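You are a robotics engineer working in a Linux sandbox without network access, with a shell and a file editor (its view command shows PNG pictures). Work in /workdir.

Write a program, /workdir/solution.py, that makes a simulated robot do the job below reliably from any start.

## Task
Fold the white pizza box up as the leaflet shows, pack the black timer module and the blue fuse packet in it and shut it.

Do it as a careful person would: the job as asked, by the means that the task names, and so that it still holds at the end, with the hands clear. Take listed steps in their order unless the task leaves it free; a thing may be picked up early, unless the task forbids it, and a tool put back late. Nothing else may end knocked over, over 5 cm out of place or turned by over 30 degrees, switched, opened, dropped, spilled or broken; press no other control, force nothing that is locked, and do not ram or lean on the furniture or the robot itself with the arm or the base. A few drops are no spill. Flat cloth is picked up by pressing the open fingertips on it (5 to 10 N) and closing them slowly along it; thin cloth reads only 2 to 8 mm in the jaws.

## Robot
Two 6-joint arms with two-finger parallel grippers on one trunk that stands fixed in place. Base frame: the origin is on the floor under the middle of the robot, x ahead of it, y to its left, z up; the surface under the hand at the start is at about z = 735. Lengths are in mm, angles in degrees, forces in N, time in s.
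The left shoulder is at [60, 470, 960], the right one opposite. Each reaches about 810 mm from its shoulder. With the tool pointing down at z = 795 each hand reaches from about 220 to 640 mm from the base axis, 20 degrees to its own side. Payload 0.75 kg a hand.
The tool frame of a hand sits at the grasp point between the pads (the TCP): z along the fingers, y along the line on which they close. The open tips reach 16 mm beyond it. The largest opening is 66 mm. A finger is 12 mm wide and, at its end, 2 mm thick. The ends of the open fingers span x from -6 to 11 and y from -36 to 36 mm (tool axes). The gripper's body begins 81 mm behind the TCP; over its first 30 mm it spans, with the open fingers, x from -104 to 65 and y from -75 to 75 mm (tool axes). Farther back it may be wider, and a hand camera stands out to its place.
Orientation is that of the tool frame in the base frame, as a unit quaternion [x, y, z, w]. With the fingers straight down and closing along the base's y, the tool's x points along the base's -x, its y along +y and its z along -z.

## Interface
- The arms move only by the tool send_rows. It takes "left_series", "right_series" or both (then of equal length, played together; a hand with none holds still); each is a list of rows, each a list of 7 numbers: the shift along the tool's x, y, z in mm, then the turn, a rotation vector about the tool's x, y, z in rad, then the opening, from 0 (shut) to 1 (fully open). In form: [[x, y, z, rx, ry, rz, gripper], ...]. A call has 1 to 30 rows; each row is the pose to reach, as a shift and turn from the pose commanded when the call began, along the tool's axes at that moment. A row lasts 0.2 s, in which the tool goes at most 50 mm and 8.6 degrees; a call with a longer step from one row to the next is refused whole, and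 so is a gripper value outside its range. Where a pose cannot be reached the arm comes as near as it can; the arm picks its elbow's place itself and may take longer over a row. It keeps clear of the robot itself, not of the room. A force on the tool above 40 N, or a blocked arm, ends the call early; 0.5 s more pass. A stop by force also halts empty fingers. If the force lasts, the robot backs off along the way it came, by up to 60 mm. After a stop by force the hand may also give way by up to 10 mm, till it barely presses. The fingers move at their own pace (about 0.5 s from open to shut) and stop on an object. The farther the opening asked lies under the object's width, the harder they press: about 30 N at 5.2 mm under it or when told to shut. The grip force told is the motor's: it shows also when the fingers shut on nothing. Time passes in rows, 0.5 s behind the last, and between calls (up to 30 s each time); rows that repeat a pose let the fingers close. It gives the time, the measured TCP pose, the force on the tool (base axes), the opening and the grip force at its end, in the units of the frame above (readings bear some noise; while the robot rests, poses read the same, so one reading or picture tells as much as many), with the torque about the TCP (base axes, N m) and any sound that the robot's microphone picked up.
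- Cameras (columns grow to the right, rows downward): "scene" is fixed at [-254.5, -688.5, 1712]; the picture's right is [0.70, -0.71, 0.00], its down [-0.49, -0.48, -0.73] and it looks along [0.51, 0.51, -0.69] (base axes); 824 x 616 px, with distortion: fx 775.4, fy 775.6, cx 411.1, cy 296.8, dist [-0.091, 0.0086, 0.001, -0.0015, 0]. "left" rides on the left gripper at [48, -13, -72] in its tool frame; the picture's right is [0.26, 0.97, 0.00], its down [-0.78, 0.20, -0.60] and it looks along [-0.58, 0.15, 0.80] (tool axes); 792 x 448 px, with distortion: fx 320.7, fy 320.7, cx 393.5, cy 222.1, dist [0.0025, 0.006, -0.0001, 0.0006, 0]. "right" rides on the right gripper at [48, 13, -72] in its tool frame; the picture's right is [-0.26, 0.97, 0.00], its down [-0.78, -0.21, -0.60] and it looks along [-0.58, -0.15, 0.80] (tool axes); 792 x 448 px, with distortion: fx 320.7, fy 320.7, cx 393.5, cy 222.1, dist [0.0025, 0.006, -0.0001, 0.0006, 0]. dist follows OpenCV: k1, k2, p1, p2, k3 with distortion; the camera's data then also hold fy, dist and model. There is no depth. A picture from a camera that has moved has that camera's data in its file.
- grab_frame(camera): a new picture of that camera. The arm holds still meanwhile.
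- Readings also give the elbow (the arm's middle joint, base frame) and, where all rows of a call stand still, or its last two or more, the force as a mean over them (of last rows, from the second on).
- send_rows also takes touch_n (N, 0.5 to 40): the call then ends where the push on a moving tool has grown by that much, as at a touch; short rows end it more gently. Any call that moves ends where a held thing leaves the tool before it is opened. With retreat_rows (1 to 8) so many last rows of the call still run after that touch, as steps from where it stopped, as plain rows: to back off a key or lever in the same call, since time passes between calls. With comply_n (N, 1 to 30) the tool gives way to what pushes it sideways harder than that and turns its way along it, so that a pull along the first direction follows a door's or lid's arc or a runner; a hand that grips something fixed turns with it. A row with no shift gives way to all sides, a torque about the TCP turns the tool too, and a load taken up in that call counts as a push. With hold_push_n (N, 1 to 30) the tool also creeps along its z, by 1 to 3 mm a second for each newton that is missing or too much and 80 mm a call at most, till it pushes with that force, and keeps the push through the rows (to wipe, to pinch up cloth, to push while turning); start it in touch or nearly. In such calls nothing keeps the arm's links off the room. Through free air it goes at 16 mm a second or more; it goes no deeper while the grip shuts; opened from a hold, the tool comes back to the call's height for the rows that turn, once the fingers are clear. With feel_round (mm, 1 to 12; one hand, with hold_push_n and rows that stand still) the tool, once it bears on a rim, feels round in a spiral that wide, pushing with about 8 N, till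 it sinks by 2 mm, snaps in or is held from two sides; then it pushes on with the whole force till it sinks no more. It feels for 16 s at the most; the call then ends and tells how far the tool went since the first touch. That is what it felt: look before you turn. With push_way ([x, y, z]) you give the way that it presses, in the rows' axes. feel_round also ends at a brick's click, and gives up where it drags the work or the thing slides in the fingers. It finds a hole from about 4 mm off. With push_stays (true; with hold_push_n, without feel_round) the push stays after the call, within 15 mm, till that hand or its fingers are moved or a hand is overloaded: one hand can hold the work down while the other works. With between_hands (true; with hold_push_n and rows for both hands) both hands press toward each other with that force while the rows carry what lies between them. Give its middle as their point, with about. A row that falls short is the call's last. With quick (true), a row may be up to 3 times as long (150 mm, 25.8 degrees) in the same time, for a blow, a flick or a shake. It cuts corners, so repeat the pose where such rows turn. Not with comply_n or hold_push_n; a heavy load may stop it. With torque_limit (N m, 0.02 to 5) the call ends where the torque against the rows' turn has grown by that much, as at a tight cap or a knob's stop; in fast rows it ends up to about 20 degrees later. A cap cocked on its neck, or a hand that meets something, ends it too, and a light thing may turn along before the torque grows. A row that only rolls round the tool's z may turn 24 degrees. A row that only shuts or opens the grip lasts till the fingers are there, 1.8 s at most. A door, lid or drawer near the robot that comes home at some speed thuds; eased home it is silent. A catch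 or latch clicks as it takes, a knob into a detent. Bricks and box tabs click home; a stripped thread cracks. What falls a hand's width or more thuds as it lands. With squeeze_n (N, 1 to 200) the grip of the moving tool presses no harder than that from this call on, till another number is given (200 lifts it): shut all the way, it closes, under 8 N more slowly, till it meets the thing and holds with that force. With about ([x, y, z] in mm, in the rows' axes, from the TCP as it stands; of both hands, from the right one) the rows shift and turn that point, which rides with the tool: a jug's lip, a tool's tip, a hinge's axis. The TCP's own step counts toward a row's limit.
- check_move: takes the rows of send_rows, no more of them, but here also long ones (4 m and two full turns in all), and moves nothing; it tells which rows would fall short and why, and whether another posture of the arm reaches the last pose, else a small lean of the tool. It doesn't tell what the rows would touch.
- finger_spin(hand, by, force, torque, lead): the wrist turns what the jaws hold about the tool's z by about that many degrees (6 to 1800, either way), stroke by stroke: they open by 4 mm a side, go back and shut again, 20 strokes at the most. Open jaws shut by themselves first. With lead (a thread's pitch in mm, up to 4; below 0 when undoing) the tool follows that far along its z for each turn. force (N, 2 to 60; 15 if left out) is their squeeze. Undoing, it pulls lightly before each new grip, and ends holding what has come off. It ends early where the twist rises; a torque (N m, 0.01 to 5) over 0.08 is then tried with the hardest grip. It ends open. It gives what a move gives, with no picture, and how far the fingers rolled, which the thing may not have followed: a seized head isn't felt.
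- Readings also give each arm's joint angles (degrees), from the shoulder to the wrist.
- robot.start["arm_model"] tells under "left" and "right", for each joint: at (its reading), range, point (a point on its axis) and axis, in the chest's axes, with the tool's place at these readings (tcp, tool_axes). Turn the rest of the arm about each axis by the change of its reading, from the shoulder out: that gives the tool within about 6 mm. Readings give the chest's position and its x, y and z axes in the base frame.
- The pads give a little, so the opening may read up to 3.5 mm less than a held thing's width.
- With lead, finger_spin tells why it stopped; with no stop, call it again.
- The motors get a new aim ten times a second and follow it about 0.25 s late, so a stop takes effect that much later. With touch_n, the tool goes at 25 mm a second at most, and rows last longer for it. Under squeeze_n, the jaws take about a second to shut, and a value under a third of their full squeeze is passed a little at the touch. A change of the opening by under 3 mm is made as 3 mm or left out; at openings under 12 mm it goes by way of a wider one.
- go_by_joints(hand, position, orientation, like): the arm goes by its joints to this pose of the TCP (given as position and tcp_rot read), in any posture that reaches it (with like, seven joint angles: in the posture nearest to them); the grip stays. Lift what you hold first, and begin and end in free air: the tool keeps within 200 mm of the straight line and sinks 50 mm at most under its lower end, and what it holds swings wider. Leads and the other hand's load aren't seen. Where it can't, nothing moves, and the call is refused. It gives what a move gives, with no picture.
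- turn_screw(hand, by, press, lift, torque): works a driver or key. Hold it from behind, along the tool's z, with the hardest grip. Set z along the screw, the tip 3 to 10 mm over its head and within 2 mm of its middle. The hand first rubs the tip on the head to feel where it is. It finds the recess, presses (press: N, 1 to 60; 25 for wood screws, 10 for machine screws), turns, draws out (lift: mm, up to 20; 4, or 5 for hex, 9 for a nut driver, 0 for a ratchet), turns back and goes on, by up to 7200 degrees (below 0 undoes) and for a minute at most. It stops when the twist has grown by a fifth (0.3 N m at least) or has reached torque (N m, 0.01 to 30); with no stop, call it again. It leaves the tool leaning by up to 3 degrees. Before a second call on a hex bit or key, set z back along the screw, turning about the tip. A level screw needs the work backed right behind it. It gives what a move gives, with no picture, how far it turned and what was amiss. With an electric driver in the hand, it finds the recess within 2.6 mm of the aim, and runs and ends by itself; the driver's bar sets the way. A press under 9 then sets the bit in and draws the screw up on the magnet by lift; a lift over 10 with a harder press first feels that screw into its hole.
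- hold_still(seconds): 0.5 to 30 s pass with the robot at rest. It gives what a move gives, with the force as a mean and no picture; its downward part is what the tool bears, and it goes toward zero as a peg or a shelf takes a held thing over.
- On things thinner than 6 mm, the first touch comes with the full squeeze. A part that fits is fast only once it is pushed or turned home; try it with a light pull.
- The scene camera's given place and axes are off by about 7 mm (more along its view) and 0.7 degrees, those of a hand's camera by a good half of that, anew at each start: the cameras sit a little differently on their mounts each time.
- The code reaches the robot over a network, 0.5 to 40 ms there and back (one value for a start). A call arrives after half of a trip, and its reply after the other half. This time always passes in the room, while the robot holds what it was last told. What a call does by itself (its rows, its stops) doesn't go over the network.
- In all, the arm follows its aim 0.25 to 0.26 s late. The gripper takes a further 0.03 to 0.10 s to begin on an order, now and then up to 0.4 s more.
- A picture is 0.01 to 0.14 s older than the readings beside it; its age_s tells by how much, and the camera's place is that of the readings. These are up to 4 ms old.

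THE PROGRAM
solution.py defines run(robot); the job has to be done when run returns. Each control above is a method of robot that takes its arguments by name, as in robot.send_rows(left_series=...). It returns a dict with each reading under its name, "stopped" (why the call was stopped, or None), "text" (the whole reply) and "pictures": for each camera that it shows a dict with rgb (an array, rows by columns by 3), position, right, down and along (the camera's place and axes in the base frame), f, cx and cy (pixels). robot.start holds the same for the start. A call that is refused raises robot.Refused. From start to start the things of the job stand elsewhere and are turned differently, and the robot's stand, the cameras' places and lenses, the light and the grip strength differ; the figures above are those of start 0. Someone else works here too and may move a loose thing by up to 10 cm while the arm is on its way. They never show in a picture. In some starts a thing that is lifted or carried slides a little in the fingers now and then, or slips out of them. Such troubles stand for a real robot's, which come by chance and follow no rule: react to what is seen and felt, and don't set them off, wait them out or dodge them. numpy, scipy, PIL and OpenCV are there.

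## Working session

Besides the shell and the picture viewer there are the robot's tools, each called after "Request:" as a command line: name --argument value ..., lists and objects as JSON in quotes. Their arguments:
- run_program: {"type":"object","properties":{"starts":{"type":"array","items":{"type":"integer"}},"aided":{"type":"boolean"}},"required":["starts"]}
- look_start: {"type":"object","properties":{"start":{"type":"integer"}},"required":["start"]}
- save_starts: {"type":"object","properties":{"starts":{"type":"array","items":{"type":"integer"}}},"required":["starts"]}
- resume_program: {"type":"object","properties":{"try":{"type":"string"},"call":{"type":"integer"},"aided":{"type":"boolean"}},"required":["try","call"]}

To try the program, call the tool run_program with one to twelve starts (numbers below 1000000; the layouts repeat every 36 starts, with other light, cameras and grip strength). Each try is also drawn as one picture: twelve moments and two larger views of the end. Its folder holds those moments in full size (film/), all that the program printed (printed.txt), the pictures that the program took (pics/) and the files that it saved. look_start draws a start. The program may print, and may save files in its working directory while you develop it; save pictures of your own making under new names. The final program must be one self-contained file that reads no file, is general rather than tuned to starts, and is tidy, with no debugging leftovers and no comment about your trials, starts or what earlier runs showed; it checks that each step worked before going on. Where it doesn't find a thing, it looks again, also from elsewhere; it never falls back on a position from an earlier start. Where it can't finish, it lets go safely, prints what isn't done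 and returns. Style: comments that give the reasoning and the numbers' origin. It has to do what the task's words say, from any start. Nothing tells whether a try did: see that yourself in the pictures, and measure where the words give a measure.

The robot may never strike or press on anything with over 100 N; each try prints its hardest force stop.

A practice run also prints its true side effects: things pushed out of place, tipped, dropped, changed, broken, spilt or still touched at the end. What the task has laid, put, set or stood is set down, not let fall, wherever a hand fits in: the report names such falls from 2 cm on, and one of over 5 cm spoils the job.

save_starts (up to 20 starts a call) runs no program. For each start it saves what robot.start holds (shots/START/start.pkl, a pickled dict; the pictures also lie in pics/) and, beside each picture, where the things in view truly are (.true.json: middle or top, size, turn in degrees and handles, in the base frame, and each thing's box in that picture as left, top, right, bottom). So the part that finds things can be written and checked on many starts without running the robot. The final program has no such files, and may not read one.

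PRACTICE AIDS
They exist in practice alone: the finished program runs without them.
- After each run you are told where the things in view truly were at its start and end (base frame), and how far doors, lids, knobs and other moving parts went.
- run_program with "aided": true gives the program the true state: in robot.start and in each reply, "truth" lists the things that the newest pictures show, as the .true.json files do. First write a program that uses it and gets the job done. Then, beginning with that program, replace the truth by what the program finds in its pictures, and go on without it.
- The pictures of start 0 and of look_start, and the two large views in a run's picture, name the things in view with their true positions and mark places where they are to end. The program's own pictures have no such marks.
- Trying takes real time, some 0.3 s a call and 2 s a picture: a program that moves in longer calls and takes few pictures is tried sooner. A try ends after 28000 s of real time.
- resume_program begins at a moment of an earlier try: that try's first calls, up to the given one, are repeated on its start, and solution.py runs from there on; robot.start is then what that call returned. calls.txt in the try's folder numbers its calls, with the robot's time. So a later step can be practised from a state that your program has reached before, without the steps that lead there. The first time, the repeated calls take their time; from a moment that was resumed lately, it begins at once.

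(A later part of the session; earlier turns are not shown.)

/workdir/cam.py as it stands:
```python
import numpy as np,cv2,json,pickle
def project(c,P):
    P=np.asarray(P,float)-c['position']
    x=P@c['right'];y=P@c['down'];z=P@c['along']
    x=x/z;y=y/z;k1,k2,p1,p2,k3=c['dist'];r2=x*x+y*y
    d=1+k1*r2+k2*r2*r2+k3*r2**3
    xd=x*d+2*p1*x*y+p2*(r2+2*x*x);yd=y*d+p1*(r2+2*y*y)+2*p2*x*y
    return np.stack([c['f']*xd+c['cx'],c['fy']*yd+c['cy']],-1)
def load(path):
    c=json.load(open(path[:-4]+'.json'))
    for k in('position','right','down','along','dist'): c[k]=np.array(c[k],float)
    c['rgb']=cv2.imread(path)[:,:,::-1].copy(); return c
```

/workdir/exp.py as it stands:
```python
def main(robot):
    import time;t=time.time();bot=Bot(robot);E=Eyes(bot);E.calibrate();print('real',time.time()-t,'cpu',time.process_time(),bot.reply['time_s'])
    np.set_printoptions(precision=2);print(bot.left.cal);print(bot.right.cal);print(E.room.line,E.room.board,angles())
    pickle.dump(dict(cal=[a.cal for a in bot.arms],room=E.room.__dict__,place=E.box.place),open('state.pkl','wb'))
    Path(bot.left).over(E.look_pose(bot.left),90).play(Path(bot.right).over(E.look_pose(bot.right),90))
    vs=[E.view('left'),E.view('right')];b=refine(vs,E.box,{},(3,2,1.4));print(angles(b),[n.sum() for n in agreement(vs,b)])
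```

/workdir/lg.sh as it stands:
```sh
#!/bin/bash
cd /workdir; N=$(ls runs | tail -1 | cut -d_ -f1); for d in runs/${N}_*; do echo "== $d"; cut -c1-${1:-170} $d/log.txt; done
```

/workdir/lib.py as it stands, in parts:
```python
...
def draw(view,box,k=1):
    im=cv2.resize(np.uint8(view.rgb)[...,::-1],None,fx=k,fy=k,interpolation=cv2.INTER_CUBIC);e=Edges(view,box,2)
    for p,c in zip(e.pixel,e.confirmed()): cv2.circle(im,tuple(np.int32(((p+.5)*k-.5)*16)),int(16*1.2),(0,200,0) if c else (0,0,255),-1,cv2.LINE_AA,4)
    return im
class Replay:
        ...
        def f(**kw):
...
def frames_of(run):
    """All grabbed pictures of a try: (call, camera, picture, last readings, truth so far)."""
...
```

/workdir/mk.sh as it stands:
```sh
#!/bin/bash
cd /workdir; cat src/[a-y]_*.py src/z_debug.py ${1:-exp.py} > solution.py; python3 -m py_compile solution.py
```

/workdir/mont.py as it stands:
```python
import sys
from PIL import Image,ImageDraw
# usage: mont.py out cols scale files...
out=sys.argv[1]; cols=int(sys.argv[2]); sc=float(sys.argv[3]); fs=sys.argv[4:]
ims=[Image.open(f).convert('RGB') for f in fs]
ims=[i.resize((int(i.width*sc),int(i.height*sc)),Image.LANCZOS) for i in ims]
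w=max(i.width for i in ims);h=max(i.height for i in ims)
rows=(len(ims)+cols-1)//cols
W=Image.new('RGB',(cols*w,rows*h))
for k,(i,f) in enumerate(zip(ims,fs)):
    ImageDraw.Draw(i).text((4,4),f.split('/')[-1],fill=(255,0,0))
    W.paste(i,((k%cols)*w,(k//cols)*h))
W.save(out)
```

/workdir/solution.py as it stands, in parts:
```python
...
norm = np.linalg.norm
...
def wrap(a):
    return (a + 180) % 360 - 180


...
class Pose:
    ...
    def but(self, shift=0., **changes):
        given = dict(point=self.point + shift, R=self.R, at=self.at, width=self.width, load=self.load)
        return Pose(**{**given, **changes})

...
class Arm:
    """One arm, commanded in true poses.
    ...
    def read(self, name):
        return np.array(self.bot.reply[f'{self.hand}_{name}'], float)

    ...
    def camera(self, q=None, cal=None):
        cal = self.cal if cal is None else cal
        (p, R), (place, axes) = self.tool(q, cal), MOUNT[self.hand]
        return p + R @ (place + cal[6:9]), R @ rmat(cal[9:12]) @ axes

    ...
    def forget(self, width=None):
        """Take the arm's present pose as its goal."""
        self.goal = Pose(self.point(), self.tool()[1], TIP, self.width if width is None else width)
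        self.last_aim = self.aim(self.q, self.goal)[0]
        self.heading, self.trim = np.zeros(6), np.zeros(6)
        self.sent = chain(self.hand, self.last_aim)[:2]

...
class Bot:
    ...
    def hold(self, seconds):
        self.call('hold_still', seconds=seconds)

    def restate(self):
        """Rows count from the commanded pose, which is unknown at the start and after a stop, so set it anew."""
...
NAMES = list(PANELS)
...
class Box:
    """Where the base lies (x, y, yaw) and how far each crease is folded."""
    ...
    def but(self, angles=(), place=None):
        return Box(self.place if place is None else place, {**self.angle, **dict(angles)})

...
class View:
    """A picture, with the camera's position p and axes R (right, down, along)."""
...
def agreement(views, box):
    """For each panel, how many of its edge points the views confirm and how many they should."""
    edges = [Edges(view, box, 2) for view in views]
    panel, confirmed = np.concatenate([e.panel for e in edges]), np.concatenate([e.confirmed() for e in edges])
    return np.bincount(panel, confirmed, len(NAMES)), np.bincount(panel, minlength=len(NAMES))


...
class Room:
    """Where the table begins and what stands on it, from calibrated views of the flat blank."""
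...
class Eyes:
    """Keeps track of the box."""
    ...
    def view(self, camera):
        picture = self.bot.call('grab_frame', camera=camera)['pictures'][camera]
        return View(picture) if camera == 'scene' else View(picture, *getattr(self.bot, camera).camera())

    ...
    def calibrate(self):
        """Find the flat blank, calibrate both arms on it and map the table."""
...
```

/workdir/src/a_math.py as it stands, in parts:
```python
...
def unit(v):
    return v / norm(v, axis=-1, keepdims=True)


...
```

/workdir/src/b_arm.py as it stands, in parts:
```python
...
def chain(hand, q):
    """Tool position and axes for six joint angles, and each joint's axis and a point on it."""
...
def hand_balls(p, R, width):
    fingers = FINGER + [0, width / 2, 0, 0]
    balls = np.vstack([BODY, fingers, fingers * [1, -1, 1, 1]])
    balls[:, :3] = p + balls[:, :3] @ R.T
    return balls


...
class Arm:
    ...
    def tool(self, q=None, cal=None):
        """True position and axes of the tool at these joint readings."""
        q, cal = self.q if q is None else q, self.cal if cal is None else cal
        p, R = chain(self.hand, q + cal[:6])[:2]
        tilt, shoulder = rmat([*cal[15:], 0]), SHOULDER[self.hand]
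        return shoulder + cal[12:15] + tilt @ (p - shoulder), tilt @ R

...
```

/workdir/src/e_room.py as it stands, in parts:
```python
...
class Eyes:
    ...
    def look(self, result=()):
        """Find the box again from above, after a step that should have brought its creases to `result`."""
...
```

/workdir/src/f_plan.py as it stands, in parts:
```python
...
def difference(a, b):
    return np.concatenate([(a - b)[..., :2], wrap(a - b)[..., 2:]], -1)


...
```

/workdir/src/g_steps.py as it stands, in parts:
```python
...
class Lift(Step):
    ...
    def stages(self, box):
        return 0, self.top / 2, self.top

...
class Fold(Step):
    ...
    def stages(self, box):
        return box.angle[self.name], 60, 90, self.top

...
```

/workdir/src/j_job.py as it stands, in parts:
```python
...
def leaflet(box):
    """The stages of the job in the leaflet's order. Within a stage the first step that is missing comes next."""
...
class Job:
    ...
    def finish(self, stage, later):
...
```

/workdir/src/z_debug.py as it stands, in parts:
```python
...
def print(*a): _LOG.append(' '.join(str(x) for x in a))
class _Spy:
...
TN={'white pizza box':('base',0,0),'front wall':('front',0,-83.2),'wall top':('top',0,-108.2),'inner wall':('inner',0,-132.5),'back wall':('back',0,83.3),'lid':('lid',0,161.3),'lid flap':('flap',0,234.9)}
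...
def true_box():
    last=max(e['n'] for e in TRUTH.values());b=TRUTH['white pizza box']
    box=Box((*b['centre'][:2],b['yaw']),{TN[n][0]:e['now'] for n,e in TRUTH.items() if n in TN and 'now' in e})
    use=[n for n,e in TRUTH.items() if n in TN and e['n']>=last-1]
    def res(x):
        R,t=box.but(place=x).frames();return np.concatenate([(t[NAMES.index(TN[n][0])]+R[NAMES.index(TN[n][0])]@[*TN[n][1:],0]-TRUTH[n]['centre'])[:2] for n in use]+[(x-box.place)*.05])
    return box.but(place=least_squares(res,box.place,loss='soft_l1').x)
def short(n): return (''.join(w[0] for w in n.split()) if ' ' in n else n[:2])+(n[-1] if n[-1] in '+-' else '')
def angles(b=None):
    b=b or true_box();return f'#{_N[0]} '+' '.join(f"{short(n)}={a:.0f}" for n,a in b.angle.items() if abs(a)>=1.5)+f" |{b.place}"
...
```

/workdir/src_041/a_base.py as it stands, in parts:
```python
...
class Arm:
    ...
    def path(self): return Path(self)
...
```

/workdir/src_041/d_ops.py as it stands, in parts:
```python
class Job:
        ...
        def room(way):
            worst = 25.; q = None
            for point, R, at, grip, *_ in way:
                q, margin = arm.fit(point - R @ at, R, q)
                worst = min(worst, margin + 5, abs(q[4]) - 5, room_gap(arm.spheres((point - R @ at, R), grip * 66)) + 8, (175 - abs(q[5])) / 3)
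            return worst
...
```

```bash
cd /workdir; cat >> src/j_job.py <<'EOF'

    def work(self, stages):
        for i, stage in enumerate(stages):
            self.finish(stage, sum(stages[i + 1:], []))
EOF
python3 - <<'EOF'
s=open('/workdir/src/z_debug.py').read()
s=s[:s.index('CAL={')]+'''
import time,base64,zlib
STATE=dict(marks={},gauge=None);RESUME=None;OVERRIDE=True;_T0=time.time()
def mine():
    t=true_box();a,b=STATE['gauge'];return t.but(place=[*(b.origin+b.R@a.R.T@(t.origin-a.origin))[:2],wrap(t.place[2]+b.place[2]-a.place[2])])
def off(box,t):
    last=max(e['n'] for e in TRUTH.values());fresh={TN[n][0] for n,e in TRUTH.items() if n in TN and e['n']>=last-1}
    d=difference(box.place,t.place);da={n:box.angle[n]-t.angle[n] for n in NAMES if n in fresh}
    return d,da,f'off {d} '+' '.join(f'{short(n)}{a:+.0f}' for n,a in da.items() if abs(a)>2.5)
_track=track
def track(views,box,result,*a):
    n=_N[0]-len(views);STATE['marks'][n]=(box.place,box.angle,dict(result),STATE.get('stage',0));t0=time.process_time()
    b=_track(views,box,result,*a)
    if not TRUTH: print('  look',n,angles(b) if b else None);return b
    t=mine();STATE.setdefault('truth',{})[n]=(t.place,t.angle)
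    if b:
        d,da,text=off(b,t);c,e=agreement(views,b);bad=norm(d*SLIDE_MM)>6 or max(map(abs,da.values()))>7
        print('  look',n,angles(t).split(' ',1)[1],text,f'{c.sum():.0f}/{e.sum()} {time.process_time()-t0:.1f}s','BAD'*int(bad))
    else: print('  look',n,angles(t),'LOST')
    return t if OVERRIDE and (not b or bad) else b
_glance=Eyes.glance
def glance(self,arm,*a):
    before=self.box;view=self.view;vs=[]
    self.view=lambda c:(vs.append(view(c)),vs[0])[1]
    try: _glance(self,arm,*a)
    finally:
        del self.view;c,e=agreement(vs,self.box);STATE.setdefault('glances',{})[_N[0]]=(before.place,before.angle,a)
        print('    glance',_N[0],arm.hand,f'{c.sum():.0f}/{e.sum()}',difference(self.box.place,before.place),off(self.box,mine())[2] if TRUTH else '')
Eyes.glance=glance
def main(robot):
    if RESUME: _N[0]=RESUME[0]
    J=Job(robot);E=J.eyes;first=0
    if RESUME:
        STATE.update(pickle.loads(zlib.decompress(base64.b64decode(RESUME[1]))));E.room=Room.__new__(Room);E.room.__dict__.update(STATE['room'])
        if STATE.get('g'): STATE['gauge']=[Box(p) for p in STATE['g']]
        for a,c in zip(J.bot.arms,STATE['cal']): a.cal=c;a.forget()
        J.bot.restate();place,angle,result,first=STATE['marks'][RESUME[0]];E.box=Box(place,angle);STATE['stage']=first
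    else:
        E.calibrate();STATE.update(cal=[a.cal for a in J.bot.arms],room=E.room.__dict__,place=E.box.place);result={}
        if TRUTH: STATE['gauge']=true_box(),E.box;STATE['g']=[b.place for b in STATE['gauge']]
    E.look(result);stages=leaflet(Box(STATE['place']))
    for i in range(first,min(len(stages),LAST+1)):
        STATE['stage']=i;J.finish(stages[i],sum(stages[i+1:],[]));print(f"-- stage {i} done, robot {J.bot.reply['time_s']:.0f} s, real {time.time()-_T0:.0f} s")
    J.bot.hold(5);E.look()
LAST=99
def run(robot):
    try: main(_Spy(robot))
    except Exception: print(traceback.format_exc()[-900:]);builtins.print(traceback.format_exc()[-200:])
    open('log.txt','w').write('\\n'.join(_LOG).replace('np.float64','')+'\\n');pickle.dump(_REC,open('rec.pkl','wb'));STATE['gauge']=None;pickle.dump(STATE,open('state.pkl','wb'))
'''
open('/workdir/src/z_debug.py','w').write(s)
EOF
cat > res.py <<'EOF'
#!/usr/bin/env python3
"""res.py RUN CALL [extra python]: build solution.py to resume RUN at a look."""
import sys,glob,pickle,zlib,base64,os
d=glob.glob(f'/workdir/runs/{sys.argv[1]}*')[0];s=pickle.load(open(d+'/state.pkl','rb'));n=int(sys.argv[2]);assert n in s['marks'],sorted(s['marks'])
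s['marks']={n:s['marks'][n]};s.pop('truth',0);s.pop('glances',0)
open('/workdir/tmp/res.py','w').write(f"RESUME=({n},'{base64.b64encode(zlib.compress(pickle.dumps(s))).decode()}')\n"+'\n'.join(sys.argv[3:])+'\n')
os.system('/workdir/mk.sh tmp/res.py');print(os.path.basename(d))
EOF
chmod +x res.py; echo "LAST=99" > exp.py; ./mk.sh
```

```text
(no output)
```

Request:
run_program --starts '[33]' --aided true

```text
start 33: the program ran to its end; ended at 346 s after 182 calls; force stops 3, the hardest at 112 N; side effects: none; picture: runs/043_start33/film.png
truly, at the start (base frame, mm): white pizza box middle [401.0, 39.0, 736.0], turned -3.0 degrees; black timer module middle [427.0, -329.0, 752.0], turned -172.0 degrees; white pizza box inside top [401.0, 41.0, 738.0], turned -3.0 degrees; blue fuse packet middle [416.0, -250.0, 752.0], turned -172.0 degrees; white pizza box left side middle [288.0, 46.0, 736.0], turned to 0.0 degrees (shut 90.0, open 0.0); white pizza box left back ear middle [293.0, 128.0, 736.0], turned to 0.0 degrees (shut 90.0, open 0.0); white pizza box back wall middle [405.0, 122.0, 736.0], turned to -0.0 degrees (shut 90.0, open 0.0); white pizza box front wall middle [396.0, -44.0, 736.0], turned to -0.0 degrees (shut 90.0, open 0.0); white pizza box left front ear middle [283.0, -39.0, 736.0], turned to -0.0 degrees (shut 90.0, open 0.0); white pizza box wall top middle [394.0, -69.0, 736.0], turned to -0.0 degrees (shut 90.0, open 0.0); white pizza box inner wall middle [393.0, -93.0, 736.0], turned to 0.0 degrees (shut 90.0, open 0.0); white pizza box left lid wing middle [308.0, 209.0, 736.0], turned to 0.0 degrees (shut 90.0, open 0.0); white pizza box lid middle [410.0, 200.0, 736.0], turned to -0.0 degrees (shut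 90.0, open 0.0); white pizza box right side middle [514.0, 32.0, 736.0], turned to 0.0 degrees (shut 90.0, open 0.0); small goods board middle [421.0, -284.0, 739.0], turned -172.0 degrees; white pizza box right back ear middle [518.0, 115.0, 736.0], turned to 0.0 degrees (shut 90.0, open 0.0)
truly, at the end (base frame, mm): white pizza box middle [374.0, -18.0, 737.0], turned -61.0 degrees; black timer module middle [428.0, -334.0, 752.0], turned -171.0 degrees; white pizza box inside top [376.0, -17.0, 738.0], turned -61.0 degrees; blue fuse packet middle [416.0, -255.0, 752.0], turned -171.0 degrees; white pizza box left front ear middle [254.0, 24.0, 758.0], turned to -0.9 degrees (shut 90.0, open 0.0); white pizza box left side middle [328.0, 65.0, 758.0], turned to 80.8 degrees (shut 90.0, open 0.0); white pizza box front wall middle [301.0, -58.0, 737.0], turned to 0.4 degrees (shut 90.0, open 0.0); white pizza box wall top middle [280.0, -70.0, 737.0], turned to 0.1 degrees (shut 90.0, open 0.0); white pizza box inner wall middle [258.0, -82.0, 737.0], turned to 0.1 degrees (shut 90.0, open 0.0); white pizza box left back ear middle [401.0, 105.0, 758.0], turned to -0.9 degrees (shut 90.0, open 0.0); white pizza box right front ear middle [354.0, -158.0, 742.0], turned to 0.2 degrees (shut 90.0, open 0.0); white pizza box back wall middle [447.0, 22.0, 737.0], turned to -0.0 degrees (shut 90.0, open 0.0); white pizza box right side middle [429.0, -117.0, 742.0], turned to 14.2 degrees (shut 90.0, open 0.0); white pizza box left lid wing middle [468.0, 151.0, 737.0], turned to 1.4 degrees (shut 90.0, open 0.0); white pizza box lid middle [516.0, 60.0, 737.0], turned to 0.0 degrees (shut 90.0, open 0.0); white pizza box lid flap middle [580.0, 95.0, 737.0], turned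 to -0.0 degrees (shut 90.0, open 0.0)
truly, parts that move: white pizza box left side turns from 90 (shut) to 0 (open) degrees: 0 at the start, 0 to 136.6 on the way, 80.8 at the end; white pizza box left back ear turns from 90 (shut) to 0 (open) degrees: 0 at the start, -4.9 to 0.3 on the way, -0.9 at the end; white pizza box back wall turns from 90 (shut) to 0 (open) degrees: -0 at the start, -0 to 13.5 on the way, -0 at the end; white pizza box front wall turns from 90 (shut) to 0 (open) degrees: -0 at the start, -0 to 3.3 on the way, 0.4 at the end; white pizza box left front ear turns from 90 (shut) to 0 (open) degrees: -0 at the start, -5 to 0.1 on the way, -0.9 at the end; white pizza box wall top turns from 90 (shut) to 0 (open) degrees: -0 at the start, -0.1 to 0.1 on the way, 0.1 at the end; white pizza box inner wall turns from 90 (shut) to 0 (open) degrees: 0 at the start, 0 to 0.1 on the way, 0.1 at the end; white pizza box left lid wing turns from 90 (shut) to 0 (open) degrees: 0 at the start, 0 to 9.1 on the way, 1.4 at the end
        ~~~~~~~~^^^^^^^^^^^^^^^^^^^^^^^^^^^^^^^^
  File "solution.py", line 1645, in finish
    raise Trouble(f'this step did not work: {step}')
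<run_path>.Trouble: this step did not work: fold side+
```

```bash
cd /workdir; ./lg.sh 220
```

```text
== runs/043_start33
misfit [1.2 1.3 0.8 1.2 1.3 1.3 1.7 1.9 1.6 1.1 1.3 1.9 1.2 1.7 1.2 1.3 1.3 1.3 1.  2.2] [401.4  38.   -3.9]
  look 50  |[401.4  38.   -3.9] off [ 0. -0.  0.]  237/238 0.1s 
goal [360. -20. -70.] 17
slide [-41.4 -58.  -66.1] 6 (((-60, 83), -10, 32, 0), ((65, -90), 10, 32, 0))
    glance 54 left 53/53 [1.3 1.4 0.2] off [1.4 1.4 0.2] 
  look 57  |[386.6 -28.9 -49.2] off [-14.9 -27.8 -32.8] be++4 51/241 0.1s BAD
slide [-26.6   8.9 -20.8] 17 (((-113, 0), -10, 20, 0), ((65, -90), 10, 10, 0))
    glance 61 left 69/70 [1.1 0.6 0.1] off [1.  0.6 0.1] 
  look 64  |[369.1 -18.7 -63. ] off [ 0.6  0.2 -0.1]  227/228 0.1s 
STEP lift side- 13 ['right', (np.True_, -1, 0), [((-110.5, 0), 330, 15, -90)]]
    glance 68 left 68/71 [0.3 0.3 0.2] off [0.9 0.6 0.2] 
    glance 70 right 74/74 [ 0.6 -0.9 -0.2] off [ 1.5 -0.3 -0. ] 
  look 81 si-=13 |[371.5 -19.9 -62.3] off [ 0.3  0.1 -0. ]  215/216 0.3s 
STEP lift side+ 13 ['left', (np.False_, 1, 15), [((110.5, -12), 120, 15, 0)]]
    glance 86 right 50/50 [ 0.7 -0.5  0. ] off [ 1.1 -0.4  0. ] 
    glance 88 left 96/96 [ 0.1  0.4 -0. ] off [ 1.2  0.  -0. ] 
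  look 96 si-=19 si+=14 wi+=9 |[373.2 -19.2 -61.6] off [-0.1  0.3  0. ] fl+6 si--6 wi-+4 199/212 0.2s 
STEP fold side- 10 ['left', (1, 15), [((40, 0), 150, 27, 90)]]
    glance 100 right 61/67 [ 1.  -0.6 -0.2] off [ 0.9 -0.3 -0.2] be++4
    glance 102 left 62/62 [1.1 0.7 0.3] off [2.  0.4 0.1] be++3
  look 109 si-=81 si+=14 |[374.6 -19.  -61.6] off [ 0.6 -0.2 -0.1] si-+57 fe-+4 210/216 0.2s BAD
STEP fold side+ 5 ['right', (-1, 0), [((-40, 0), 30, 27, 90)]]
  [stopped] 112 stopped in row 17 (left hand): the arm was blocked (hand on the other arm); the commanded pose is now the measured one
Trying again: stopped in row 17 (left hand): the arm was blocked (hand on the other arm); the commanded pose is now the measured one
  look 116 si-=81 si+=14 |[374.6 -19.  -61.6] off [0.5 0.  0. ]  199/200 0.2s 
STEP fold side+ 5 ['right', (-1, 0), [((-40, 0), 30, 27, 90)]]
  [stopped] 119 stopped in row 17 (right hand): the force on the tool passed its limit at 100 N (the readings are from after the stop) (hand on the other ar
  [key] 119 the right wr 
  [key] 119 hardest pres 73 N
  [txt] 119 the right wrist leant on something, up to 74 N
  [txt] 119 hardest press of base, trunk or arm so far: 73 N
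  [key] 120 the right wr 
  [key] 120 hardest pres 73 N
  [txt] 120 the right wrist leant on something, up to 16 N
  [txt] 120 hardest press of base, trunk or arm so far: 73 N
  [key] 121 hardest pres 73 N
  [txt] 121 hardest press of base, trunk or arm so far: 73 N
Trying again: stopped in row 17 (right hand): the force on the tool passed its limit at 100 N (the readings are from after the stop) (hand on the other arm); the commanded pose is now the measured one
  [key] 122 left hand ou row 5 (row 5: the arm would meet the other arm; short by 14.0 mm and 0.0 degrees)
  [key] 122 hardest pres 73 N
  [txt] 122 hardest press of base, trunk or arm so far: 73 N
  [key] 123 hardest pres 73 N
  [txt] 123 hardest press of base, trunk or arm so far: 73 N
  [key] 124 hardest pres 73 N
  [txt] 124 hardest press of base, trunk or arm so far: 73 N
  [key] 125 left hand ou row 5 (row 5: the arm would meet the other arm; short by 20.0 mm and 0.0 degrees)
  [key] 125 hardest pres 73 N
  [txt] 125 hardest press of base, trunk or arm so far: 73 N
  [key] 126 hardest pres 73 N
  [txt] 126 hardest press of base, trunk or arm so far: 73 N
  [key] 127 hardest pres 73 N
  [txt] 127 hardest press of base, trunk or arm so far: 73 N
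  [key] 128 hardest pres 73 N
  [txt] 128 hardest press of base, trunk or arm so far: 73 N
  look 128 si-=81 si+=14 |[374.6 -19.  -61.6] off [ 0.9  0.  -0. ]  213/214 0.3s 
STEP fold side+ 5 ['right', (-1, 0), [((-40, 0), 30, 27, 90)]]
  [stopped] 131 stopped in row 18 (left hand): the arm was blocked (hand on the other arm); the commanded pose is now the measured one
  [key] 131 hardest pres 73 N
  [txt] 131 hardest press of base, trunk or arm so far: 73 N
  [key] 132 hardest pres 73 N
  [txt] 132 hardest press of base, trunk or arm so far: 73 N
  [key] 133 hardest pres 73 N
  [txt] 133 hardest press of base, trunk or arm so far: 73 N
Trying again: stopped in row 18 (left hand): the arm was blocked (hand on the other arm); the commanded pose is now the measured one
  [key] 134 hardest pres 73 N
  [txt] 134 hardest press of base, trunk or arm so far: 73 N
  [key] 135 hardest pres 73 N
  [txt] 135 hardest press of base, trunk or arm so far: 73 N
  look 135 si-=81 si+=14 |[374.6 -19.  -61.6] off [0.6 0.1 0. ]  204/209 0.3s 
STEP fold side+ 5 ['right', (-1, 0), [((-40, 0), 30, 27, 90)]]
  [stopped] 138 stopped in row 17 (left hand): the arm was blocked (hand on the other arm); the commanded pose is now the measured one
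  [key] 138 hardest pres 73 N
  [txt] 138 hardest press of base, trunk or arm so far: 73 N
  [key] 140 hardest pres 73 N
  [txt] 140 hardest press of base, trunk or arm so far: 73 N
Trying again: stopped in row 17 (left hand): the arm was blocked (hand on the other arm); the commanded pose is now the measured one
  [key] 141 hardest pres 73 N
  [txt] 141 hardest press of base, trunk or arm so far: 73 N
  [key] 142 hardest pres 73 N
  [txt] 142 hardest press of base, trunk or arm so far: 73 N
  look 142 si-=81 si+=14 |[374.6 -19.  -61.6] off [ 0.3 -0.1 -0. ]  197/200 0.2s 
STEP fold side+ 5 ['right', (-1, 0), [((-40, 0), 30, 27, 90)]]
  [stopped] 145 stopped in row 18 (right hand): the force on the tool passed its limit at 94 N (the readings are from after the stop) (hand on the other arm
  [key] 145 the right wr 
  [key] 145 hardest pres 73 N
  [txt] 145 the right wrist leant on something, up to 71 N
  [txt] 145 hardest press of base, trunk or arm so far: 73 N
  [key] 147 hardest pres 73 N
  [txt] 147 hardest press of base, trunk or arm so far: 73 N
Trying again: stopped in row 18 (right hand): the force on the tool passed its limit at 94 N (the readings are from after the stop) (hand on the other arm); the commanded pose is now the measured one
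  [key] 148 left hand ou row 1 (row 1: the arm would meet the other arm; short by 18.0 mm and 2.0 degrees)
  [key] 148 hardest pres 73 N
  [txt] 148 hardest press of base, trunk or arm so far: 73 N
  [key] 149 hardest pres 73 N
  [txt] 149 hardest press of base, trunk or arm so far: 73 N
  [key] 150 hardest pres 73 N
  [txt] 150 hardest press of base, trunk or arm so far: 73 N
  [key] 151 left hand ou row 5 (row 5: the arm would meet the other arm; short by 12.0 mm and 0.0 degrees)
  [key] 151 hardest pres 73 N
  [txt] 151 hardest press of base, trunk or arm so far: 73 N
  [key] 152 hardest pres 73 N
  [txt] 152 hardest press of base, trunk or arm so far: 73 N
  [key] 153 hardest pres 73 N
  [txt] 153 hardest press of base, trunk or arm so far: 73 N
  [key] 154 hardest pres 73 N
  [txt] 154 hardest press of base, trunk or arm so far: 73 N
  look 154 si-=81 si+=14 |[374.6 -19.  -61.6] off [ 0.3 -0.4 -0.1]  209/213 0.2s 
STEP fold side+ 5 ['right', (-1, 0), [((-40, 0), 30, 27, 90)]]
  [stopped] 157 stopped in row 17 (left hand): the arm was blocked (hand on the other arm); the commanded pose is now the measured one
  [key] 157 hardest pres 73 N
  [txt] 157 hardest press of base, trunk or arm so far: 73 N
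  [key] 159 hardest pres 73 N
  [txt] 159 hardest press of base, trunk or arm so far: 73 N
Trying again: stopped in row 17 (left hand): the arm was blocked (hand on the other arm); the commanded pose is now the measured one
  [key] 160 hardest pres 73 N
  [txt] 160 hardest press of base, trunk or arm so far: 73 N
  [key] 161 hardest pres 73 N
  [txt] 161 hardest press of base, trunk or arm so far: 73 N
  look 161 si-=81 si+=14 |[374.6 -19.  -61.6] off [0.8 0.2 0. ]  202/203 0.2s 
STEP fold side+ 5 ['right', (-1, 0), [((-40, 0), 30, 27, 90)]]
  [stopped] 164 stopped in row 17 (right hand): the force on the tool passed its limit at 112 N (the readings are from after the stop) (hand on the other ar
  [key] 164 the right wr 
  [key] 164 hardest pres 96 N
  [txt] 164 the right wrist leant on something, up to 97 N
  [txt] 164 hardest press of base, trunk or arm so far: 96 N
  [key] 166 hardest pres 96 N
  [txt] 166 hardest press of base, trunk or arm so far: 96 N
Trying again: stopped in row 17 (right hand): the force on the tool passed its limit at 112 N (the readings are from after the stop) (hand on the other arm); the commanded pose is now the measured one
  [key] 167 left hand ou row 1 (row 1: the arm would meet the other arm; short by 18.0 mm and 2.0 degrees)
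  [key] 167 hardest pres 96 N
  [txt] 167 hardest press of base, trunk or arm so far: 96 N
  [key] 168 hardest pres 96 N
  [txt] 168 hardest press of base, trunk or arm so far: 96 N
  [key] 169 hardest pres 96 N
  [txt] 169 hardest press of base, trunk or arm so far: 96 N
  [key] 170 left hand ou row 5 (row 5: the arm would meet the other arm; short by 11.0 mm and 0.0 degrees)
  [key] 170 hardest pres 96 N
  [txt] 170 hardest press of base, trunk or arm so far: 96 N
  [key] 171 hardest pres 96 N
  [txt] 171 hardest press of base, trunk or arm so far: 96 N
  [key] 172 hardest pres 96 N
  [txt] 172 hardest press of base, trunk or arm so far: 96 N
  [key] 173 hardest pres 96 N
  [txt] 173 hardest press of base, trunk or arm so far: 96 N
  look 173 si-=81 si+=14 |[374.6 -19.  -61.6] off [ 0.2  0.2 -0. ] wi-+3 si++3 211/214 0.2s 
STEP fold side+ 5 ['right', (-1, 0), [((-40, 0), 30, 27, 90)]]
  [stopped] 176 stopped in row 17 (left hand): the arm was blocked (hand on the other arm); the commanded pose is now the measured one
  [key] 176 hardest pres 96 N
  [txt] 176 hardest press of base, trunk or arm so far: 96 N
  [key] 178 hardest pres 96 N
  [txt] 178 hardest press of base, trunk or arm so far: 96 N
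Trying again: stopped in row 17 (left hand): the arm was blocked (hand on the other arm); the commanded pose is now the measured one
  [key] 179 hardest pres 96 N
  [txt] 179 hardest press of base, trunk or arm so far: 96 N
  [key] 180 hardest pres 96 N
  [txt] 180 hardest press of base, trunk or arm so far: 96 N
  look 180 si-=81 si+=14 |[374.6 -19.  -61.6] off [ 1.1  0.1 -0.1] wi-+3 si++3 201/203 0.2s 
Traceback (most recent call last):
  File "solution.py", line 1732, in run
    try: main(_Spy(robot))
         ~~~~^^^^^^^^^^^^^
  File "solution.py", line 1728, in main
    STATE['stage']=i;J.finish(stages[i],sum(stages[i+1:],[]));print(f"-- stage {i} done, robot {J.bot.reply['time_s']:.0f} s, real {time.time()-_T0:.0f} s")
                     ~~~~~~~~^^^^^^^^^^^^^^^^^^^^^^^^^^^^^^^^
  File "solution.py", line 1645, in finish
    raise Trouble(f'this step did not work: {step}')
<run_path>.Trouble: this step did not work: fold side+
```

View /workdir/runs/043_start33/film.png

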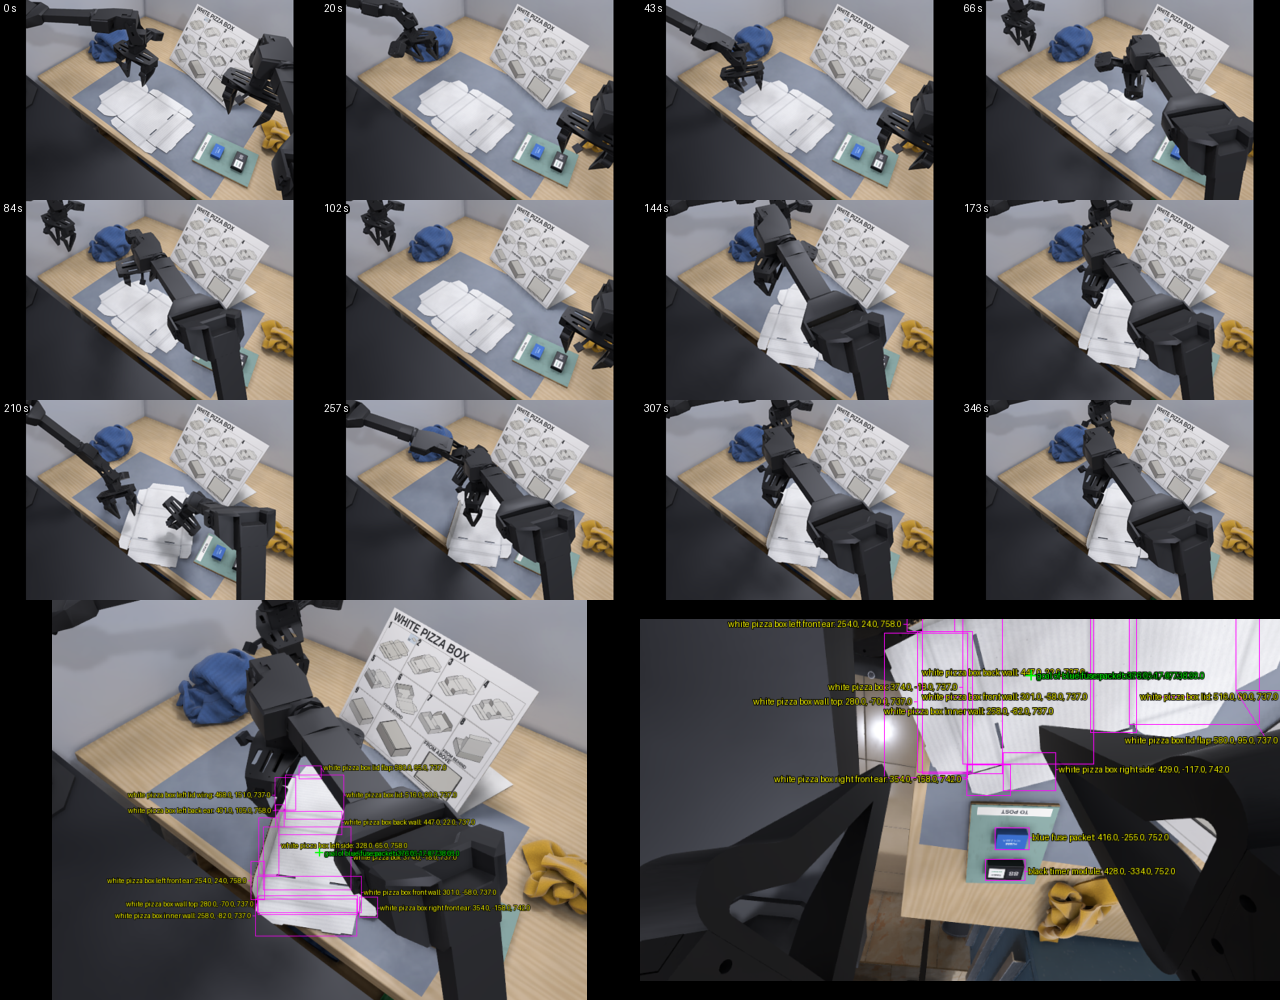

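```bash
cd /workdir; cat > tmp/t6.py <<'EOF'
import sys;sys.path.insert(0,'/workdir')
from lib import *
rec=pickle.load(open('runs/043_start33/rec.pkl','rb'))
def balls(hand,r):
    q=np.delete(np.array(r[hand+'_joint angles']),2);p,R,_,pts=chain(hand,q);e,w=pts[2],pts[3]
    return np.vstack([hand_balls(p,R,r[hand+'_grip_width']),[[*(w+(e-w)*t),36] for t in (.15,.3,.45,.6,.8)]]),q,p,w
for n in (109,112,119,122,125,131,145,148,164):
    r=rec[n-1][2];(A,qa,pa,wa),(B,qb,pb,wb)=balls('left',r),balls('right',r)
    D=cdist(A[:,:3],B[:,:3])-A[:,3:]-B[:,3];i,j=np.unravel_index(D.argmin(),D.shape)
    print(n,D.min().round(),i,j,qa,qb,pa,pb,wa,wb)
EOF
python3 tmp/t6.py; python3 mont.py 2>&1 | head -3; ls runs/043_start33/film
```

```text
109 68.0 5 9 [41.1 30.7 52.2  0.3 87.6  8.3] [ 64.7  31.8  59.3  -2.5  88.4 131.2] [ 462.5  117.5 1027.4] [286.  -12.3 978.1] [ 438.3  140.  1224.7] [ 277.4  -10.2 1177.9]
112 6.0 10 4 [ 49.5  30.5  84.7 -23.   33.6 -35.1] [ 60.6  36.4  67.7   2.4  88.3 117.7] [471.1  55.3 897.4] [285.4 -53.  897.9] [ 368.5  108.8 1060.6] [ 313.7  -19.7 1093.1]
119 -7.0 10 4 [ 52.2  30.1  82.5 -23.8  34.2 -34.8] [ 58.7  35.8  66.9   1.1  87.8 119.4] [458.7  30.  915.9] [306.1 -57.9 905.9] [ 353.5   91.6 1074.4] [ 328.3  -28.8 1102.6]
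122 -7.0 10 4 [ 52.   28.9  82.4 -23.3  34.2 -34. ] [ 58.6  35.8  64.2   1.1  90.9 119.4] [460.2  29.9 928.6] [307.5 -57.1 920.1] [ 353.4   94.4 1084.9] [ 330.5  -26.8 1116.4]
125 -7.0 10 9 [ 51.9  28.7  82.1 -23.4  34.3 -33.5] [ 58.4  36.3  62.4   0.9  93.3 119.6] [462.   29.8 932.7] [309.1 -59.1 925.6] [ 354.1   94.9 1088. ] [ 333.6  -25.3 1121.2]
131 8.0 10 4 [ 49.4  30.5  84.5 -22.8  33.3 -35.2] [ 60.7  36.2  67.9   2.7  88.1 117.4] [472.5  54.2 899.1] [283.7 -52.1 898.6] [ 369.4  109.  1061.5] [ 312.6  -19.9 1093.9]
145 -5.0 10 4 [ 51.9  30.2  82.9 -23.6  34.3 -35.7] [ 58.7  36.4  67.    2.   87.9 116.4] [459.4  33.8 911.8] [302.7 -57.4 900.6] [ 355.1   93.6 1071.7] [ 329.   -27.6 1096.6]
148 -7.0 10 4 [ 51.8  29.1  82.9 -23.6  34.7 -35.3] [ 58.7  36.4  64.4   1.9  91.2 116.5] [460.3  35.  922.5] [303.2 -57.2 914.4] [ 354.4   95.9 1080.8] [ 330.5  -25.2 1109.9]
164 -7.0 10 4 [ 52.   30.3  82.5 -24.3  33.7 -35.1] [ 58.7  36.   67.    1.3  87.4 118.1] [461.4  30.4 915. ] [305.9 -56.9 903.6] [ 355.1   92.3 1072.7] [ 328.5  -28.4 1100.2]
Traceback (most recent call last):
  File "/workdir/mont.py", line 4, in <module>
    out=sys.argv[1]; cols=int(sys.argv[2]); sc=float(sys.argv[3]); fs=sys.argv[4:]
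00_0s.png
01_20s.png
02_43s.png
03_66s.png
04_84s.png
05_102s.png
06_144s.png
07_173s.png
08_210s.png
09_257s.png
10_307s.png
11_346s.png
```

```bash
cd /workdir; cat >> lib.py <<'EOF'
class _B: pass
def looks(run):
    """{call: (views, last box, result, true box)} for each look of a try."""
    d=glob.glob(f'/workdir/runs/{run}*')[0];st=pickle.load(open(d+'/state.pkl','rb'));F=frames_of(run);out={}
    n0=min(st['marks']) if not F or F[0][0]<min(st['marks']) and 'RESUME=(' in open(d+'/solution.py').read() else 0
    n0=int(re.search(r'RESUME=\((\d+)',open(d+'/solution.py').read())[1]) if n0 else 0
    def view(n):
        (_,c,p,reply,_),=[f for f in F if f[0]+n0==n];bot=_B();bot.reply=reply;arm=Arm(bot,c);arm.cal=st['cal'][c=='right'];return View(load(p),*arm.camera())
    for n,(place,angle,result,stage) in st['marks'].items():
        try: out[n]=([view(n+1),view(n+2)],Box(place,angle),result,Box(*st['truth'][n]) if n in st.get('truth',{}) else None)
        except ValueError: pass
    return out
EOF
cat > tmp/t7.py <<'EOF'
import sys;sys.path.insert(0,'/workdir')
from lib import *
L=looks(sys.argv[1])
cv2.imwrite('tmp/o.png',np.vstack([np.hstack([draw(v,L[int(n)][3]) for v in L[int(n)][0]]) for n in sys.argv[2:]]))
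EOF
python3 tmp/t7.py 043 50 109
```

```text
(no output)
```

View /workdir/tmp/o.png

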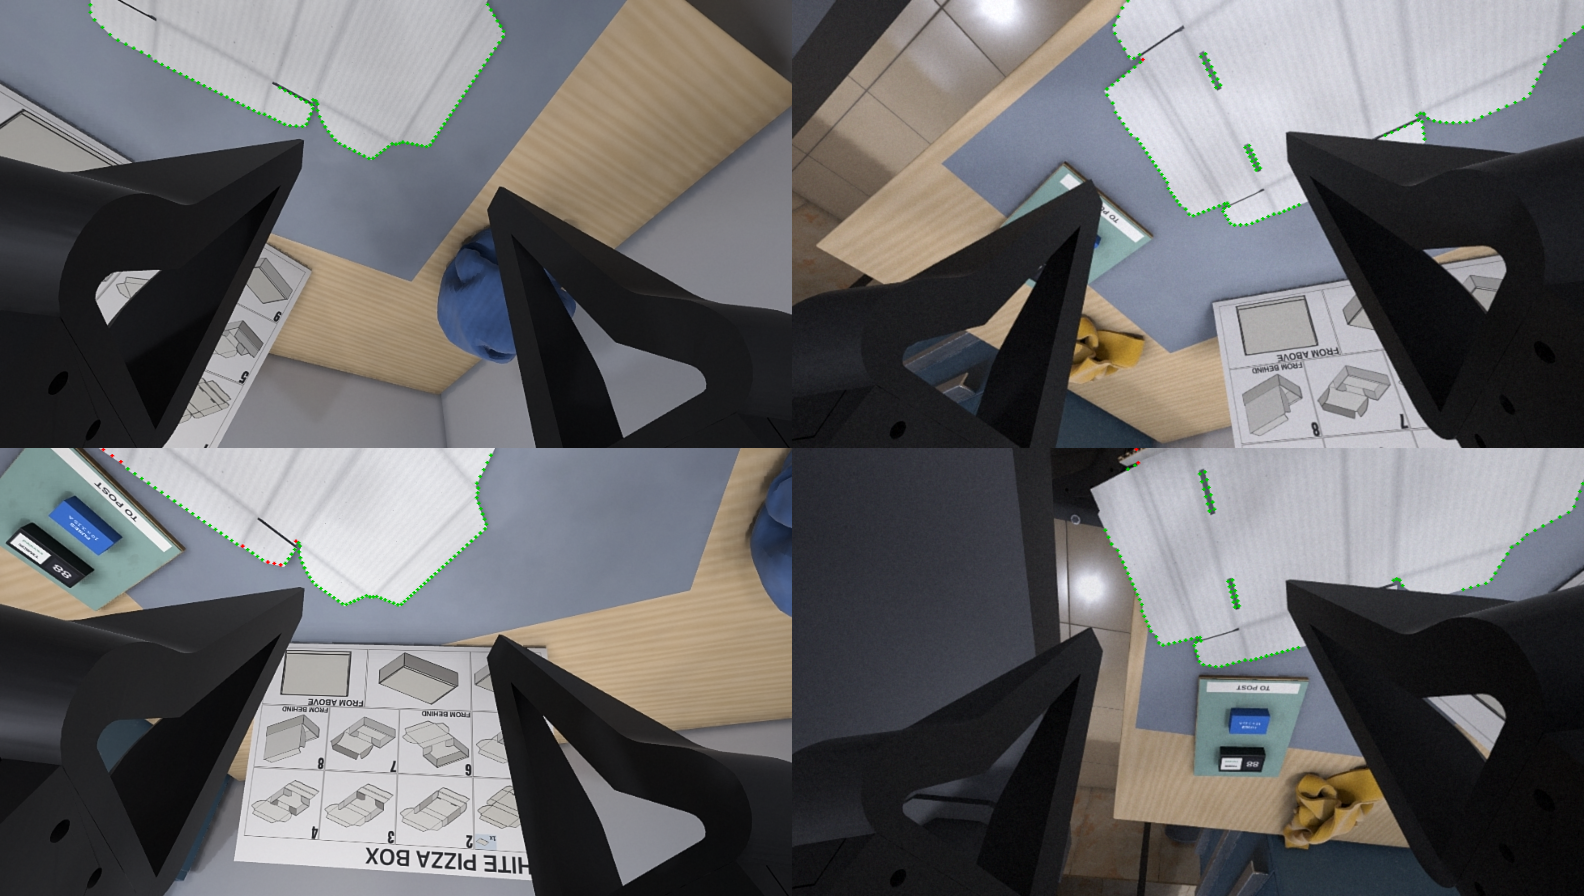

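```bash
cd /workdir; cat >> tmp/t6.py <<'EOF'
st=pickle.load(open('runs/043_start33/state.pkl','rb'))
for n in (112,119,131,138,145,157,164):
    r=rec[n-1][2];bot=_B() if 0 else type('B',(),{})();bot.reply=r;S=[];T=[]
    for h,c in zip(('left','right'),st['cal']):
        a=Arm(bot,h);a.cal=c;S.append(hand_balls(*a.tool(),a.width));T.append(a.tool())
    A,B=S;D=cdist(A[:,:3],B[:,:3])-A[:,3:]-B[:,3];i,j=np.unravel_index(D.argmin(),D.shape);print(n,D.min().round(),i,j,'dir in left tool',unit(B[j,:3]-A[i,:3])@T[0][1]*10,'in right',unit(A[i,:3]-B[j,:3])@T[1][1]*10,r['right_ft_force'])
EOF
python3 tmp/t6.py | tail -7; python3 - <<'EOF'
import cv2,numpy as np
a=cv2.imread('/workdir/runs/043_start33/film/08_210s.png');b=cv2.imread('/workdir/runs/043_start33/film/09_257s.png');print(a.shape)
cv2.imwrite('/workdir/tmp/o.png',np.hstack([a,b]))
EOF
```

```text
112 0.0 10 4 dir in left tool [-5.8 -7.1  4. ] in right [ 1.8  5.8 -7.9] [0.6, 0.6, -2.2]
119 -10.0 10 9 dir in left tool [ 3.3 -7.3  6. ] in right [-3.  -1.7 -9.4] [-0.4, 0.1, -0.9]
131 2.0 10 4 dir in left tool [-5.5 -7.4  3.8] in right [ 1.3  5.9 -8. ] [0.3, 0.1, -1.7]
138 2.0 10 4 dir in left tool [-5.5 -7.6  3.5] in right [ 1.   6.1 -7.9] [1.2, 2.4, -0.4]
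145 -7.0 10 9 dir in left tool [ 2.7 -7.9  5.5] in right [-3.3 -1.1 -9.4] [-0.1, -0.2, 0.3]
157 73.0 19 9 dir in left tool [ 4.6 -8.8  1.4] in right [ 0.9  9.7 -2.1] [2.3, 4.7, 0.8]
164 -9.0 10 9 dir in left tool [ 3.2 -7.7  5.5] in right [-3.3 -1.4 -9.3] [1.0, 1.1, 0.4]
(400, 640, 3)
```

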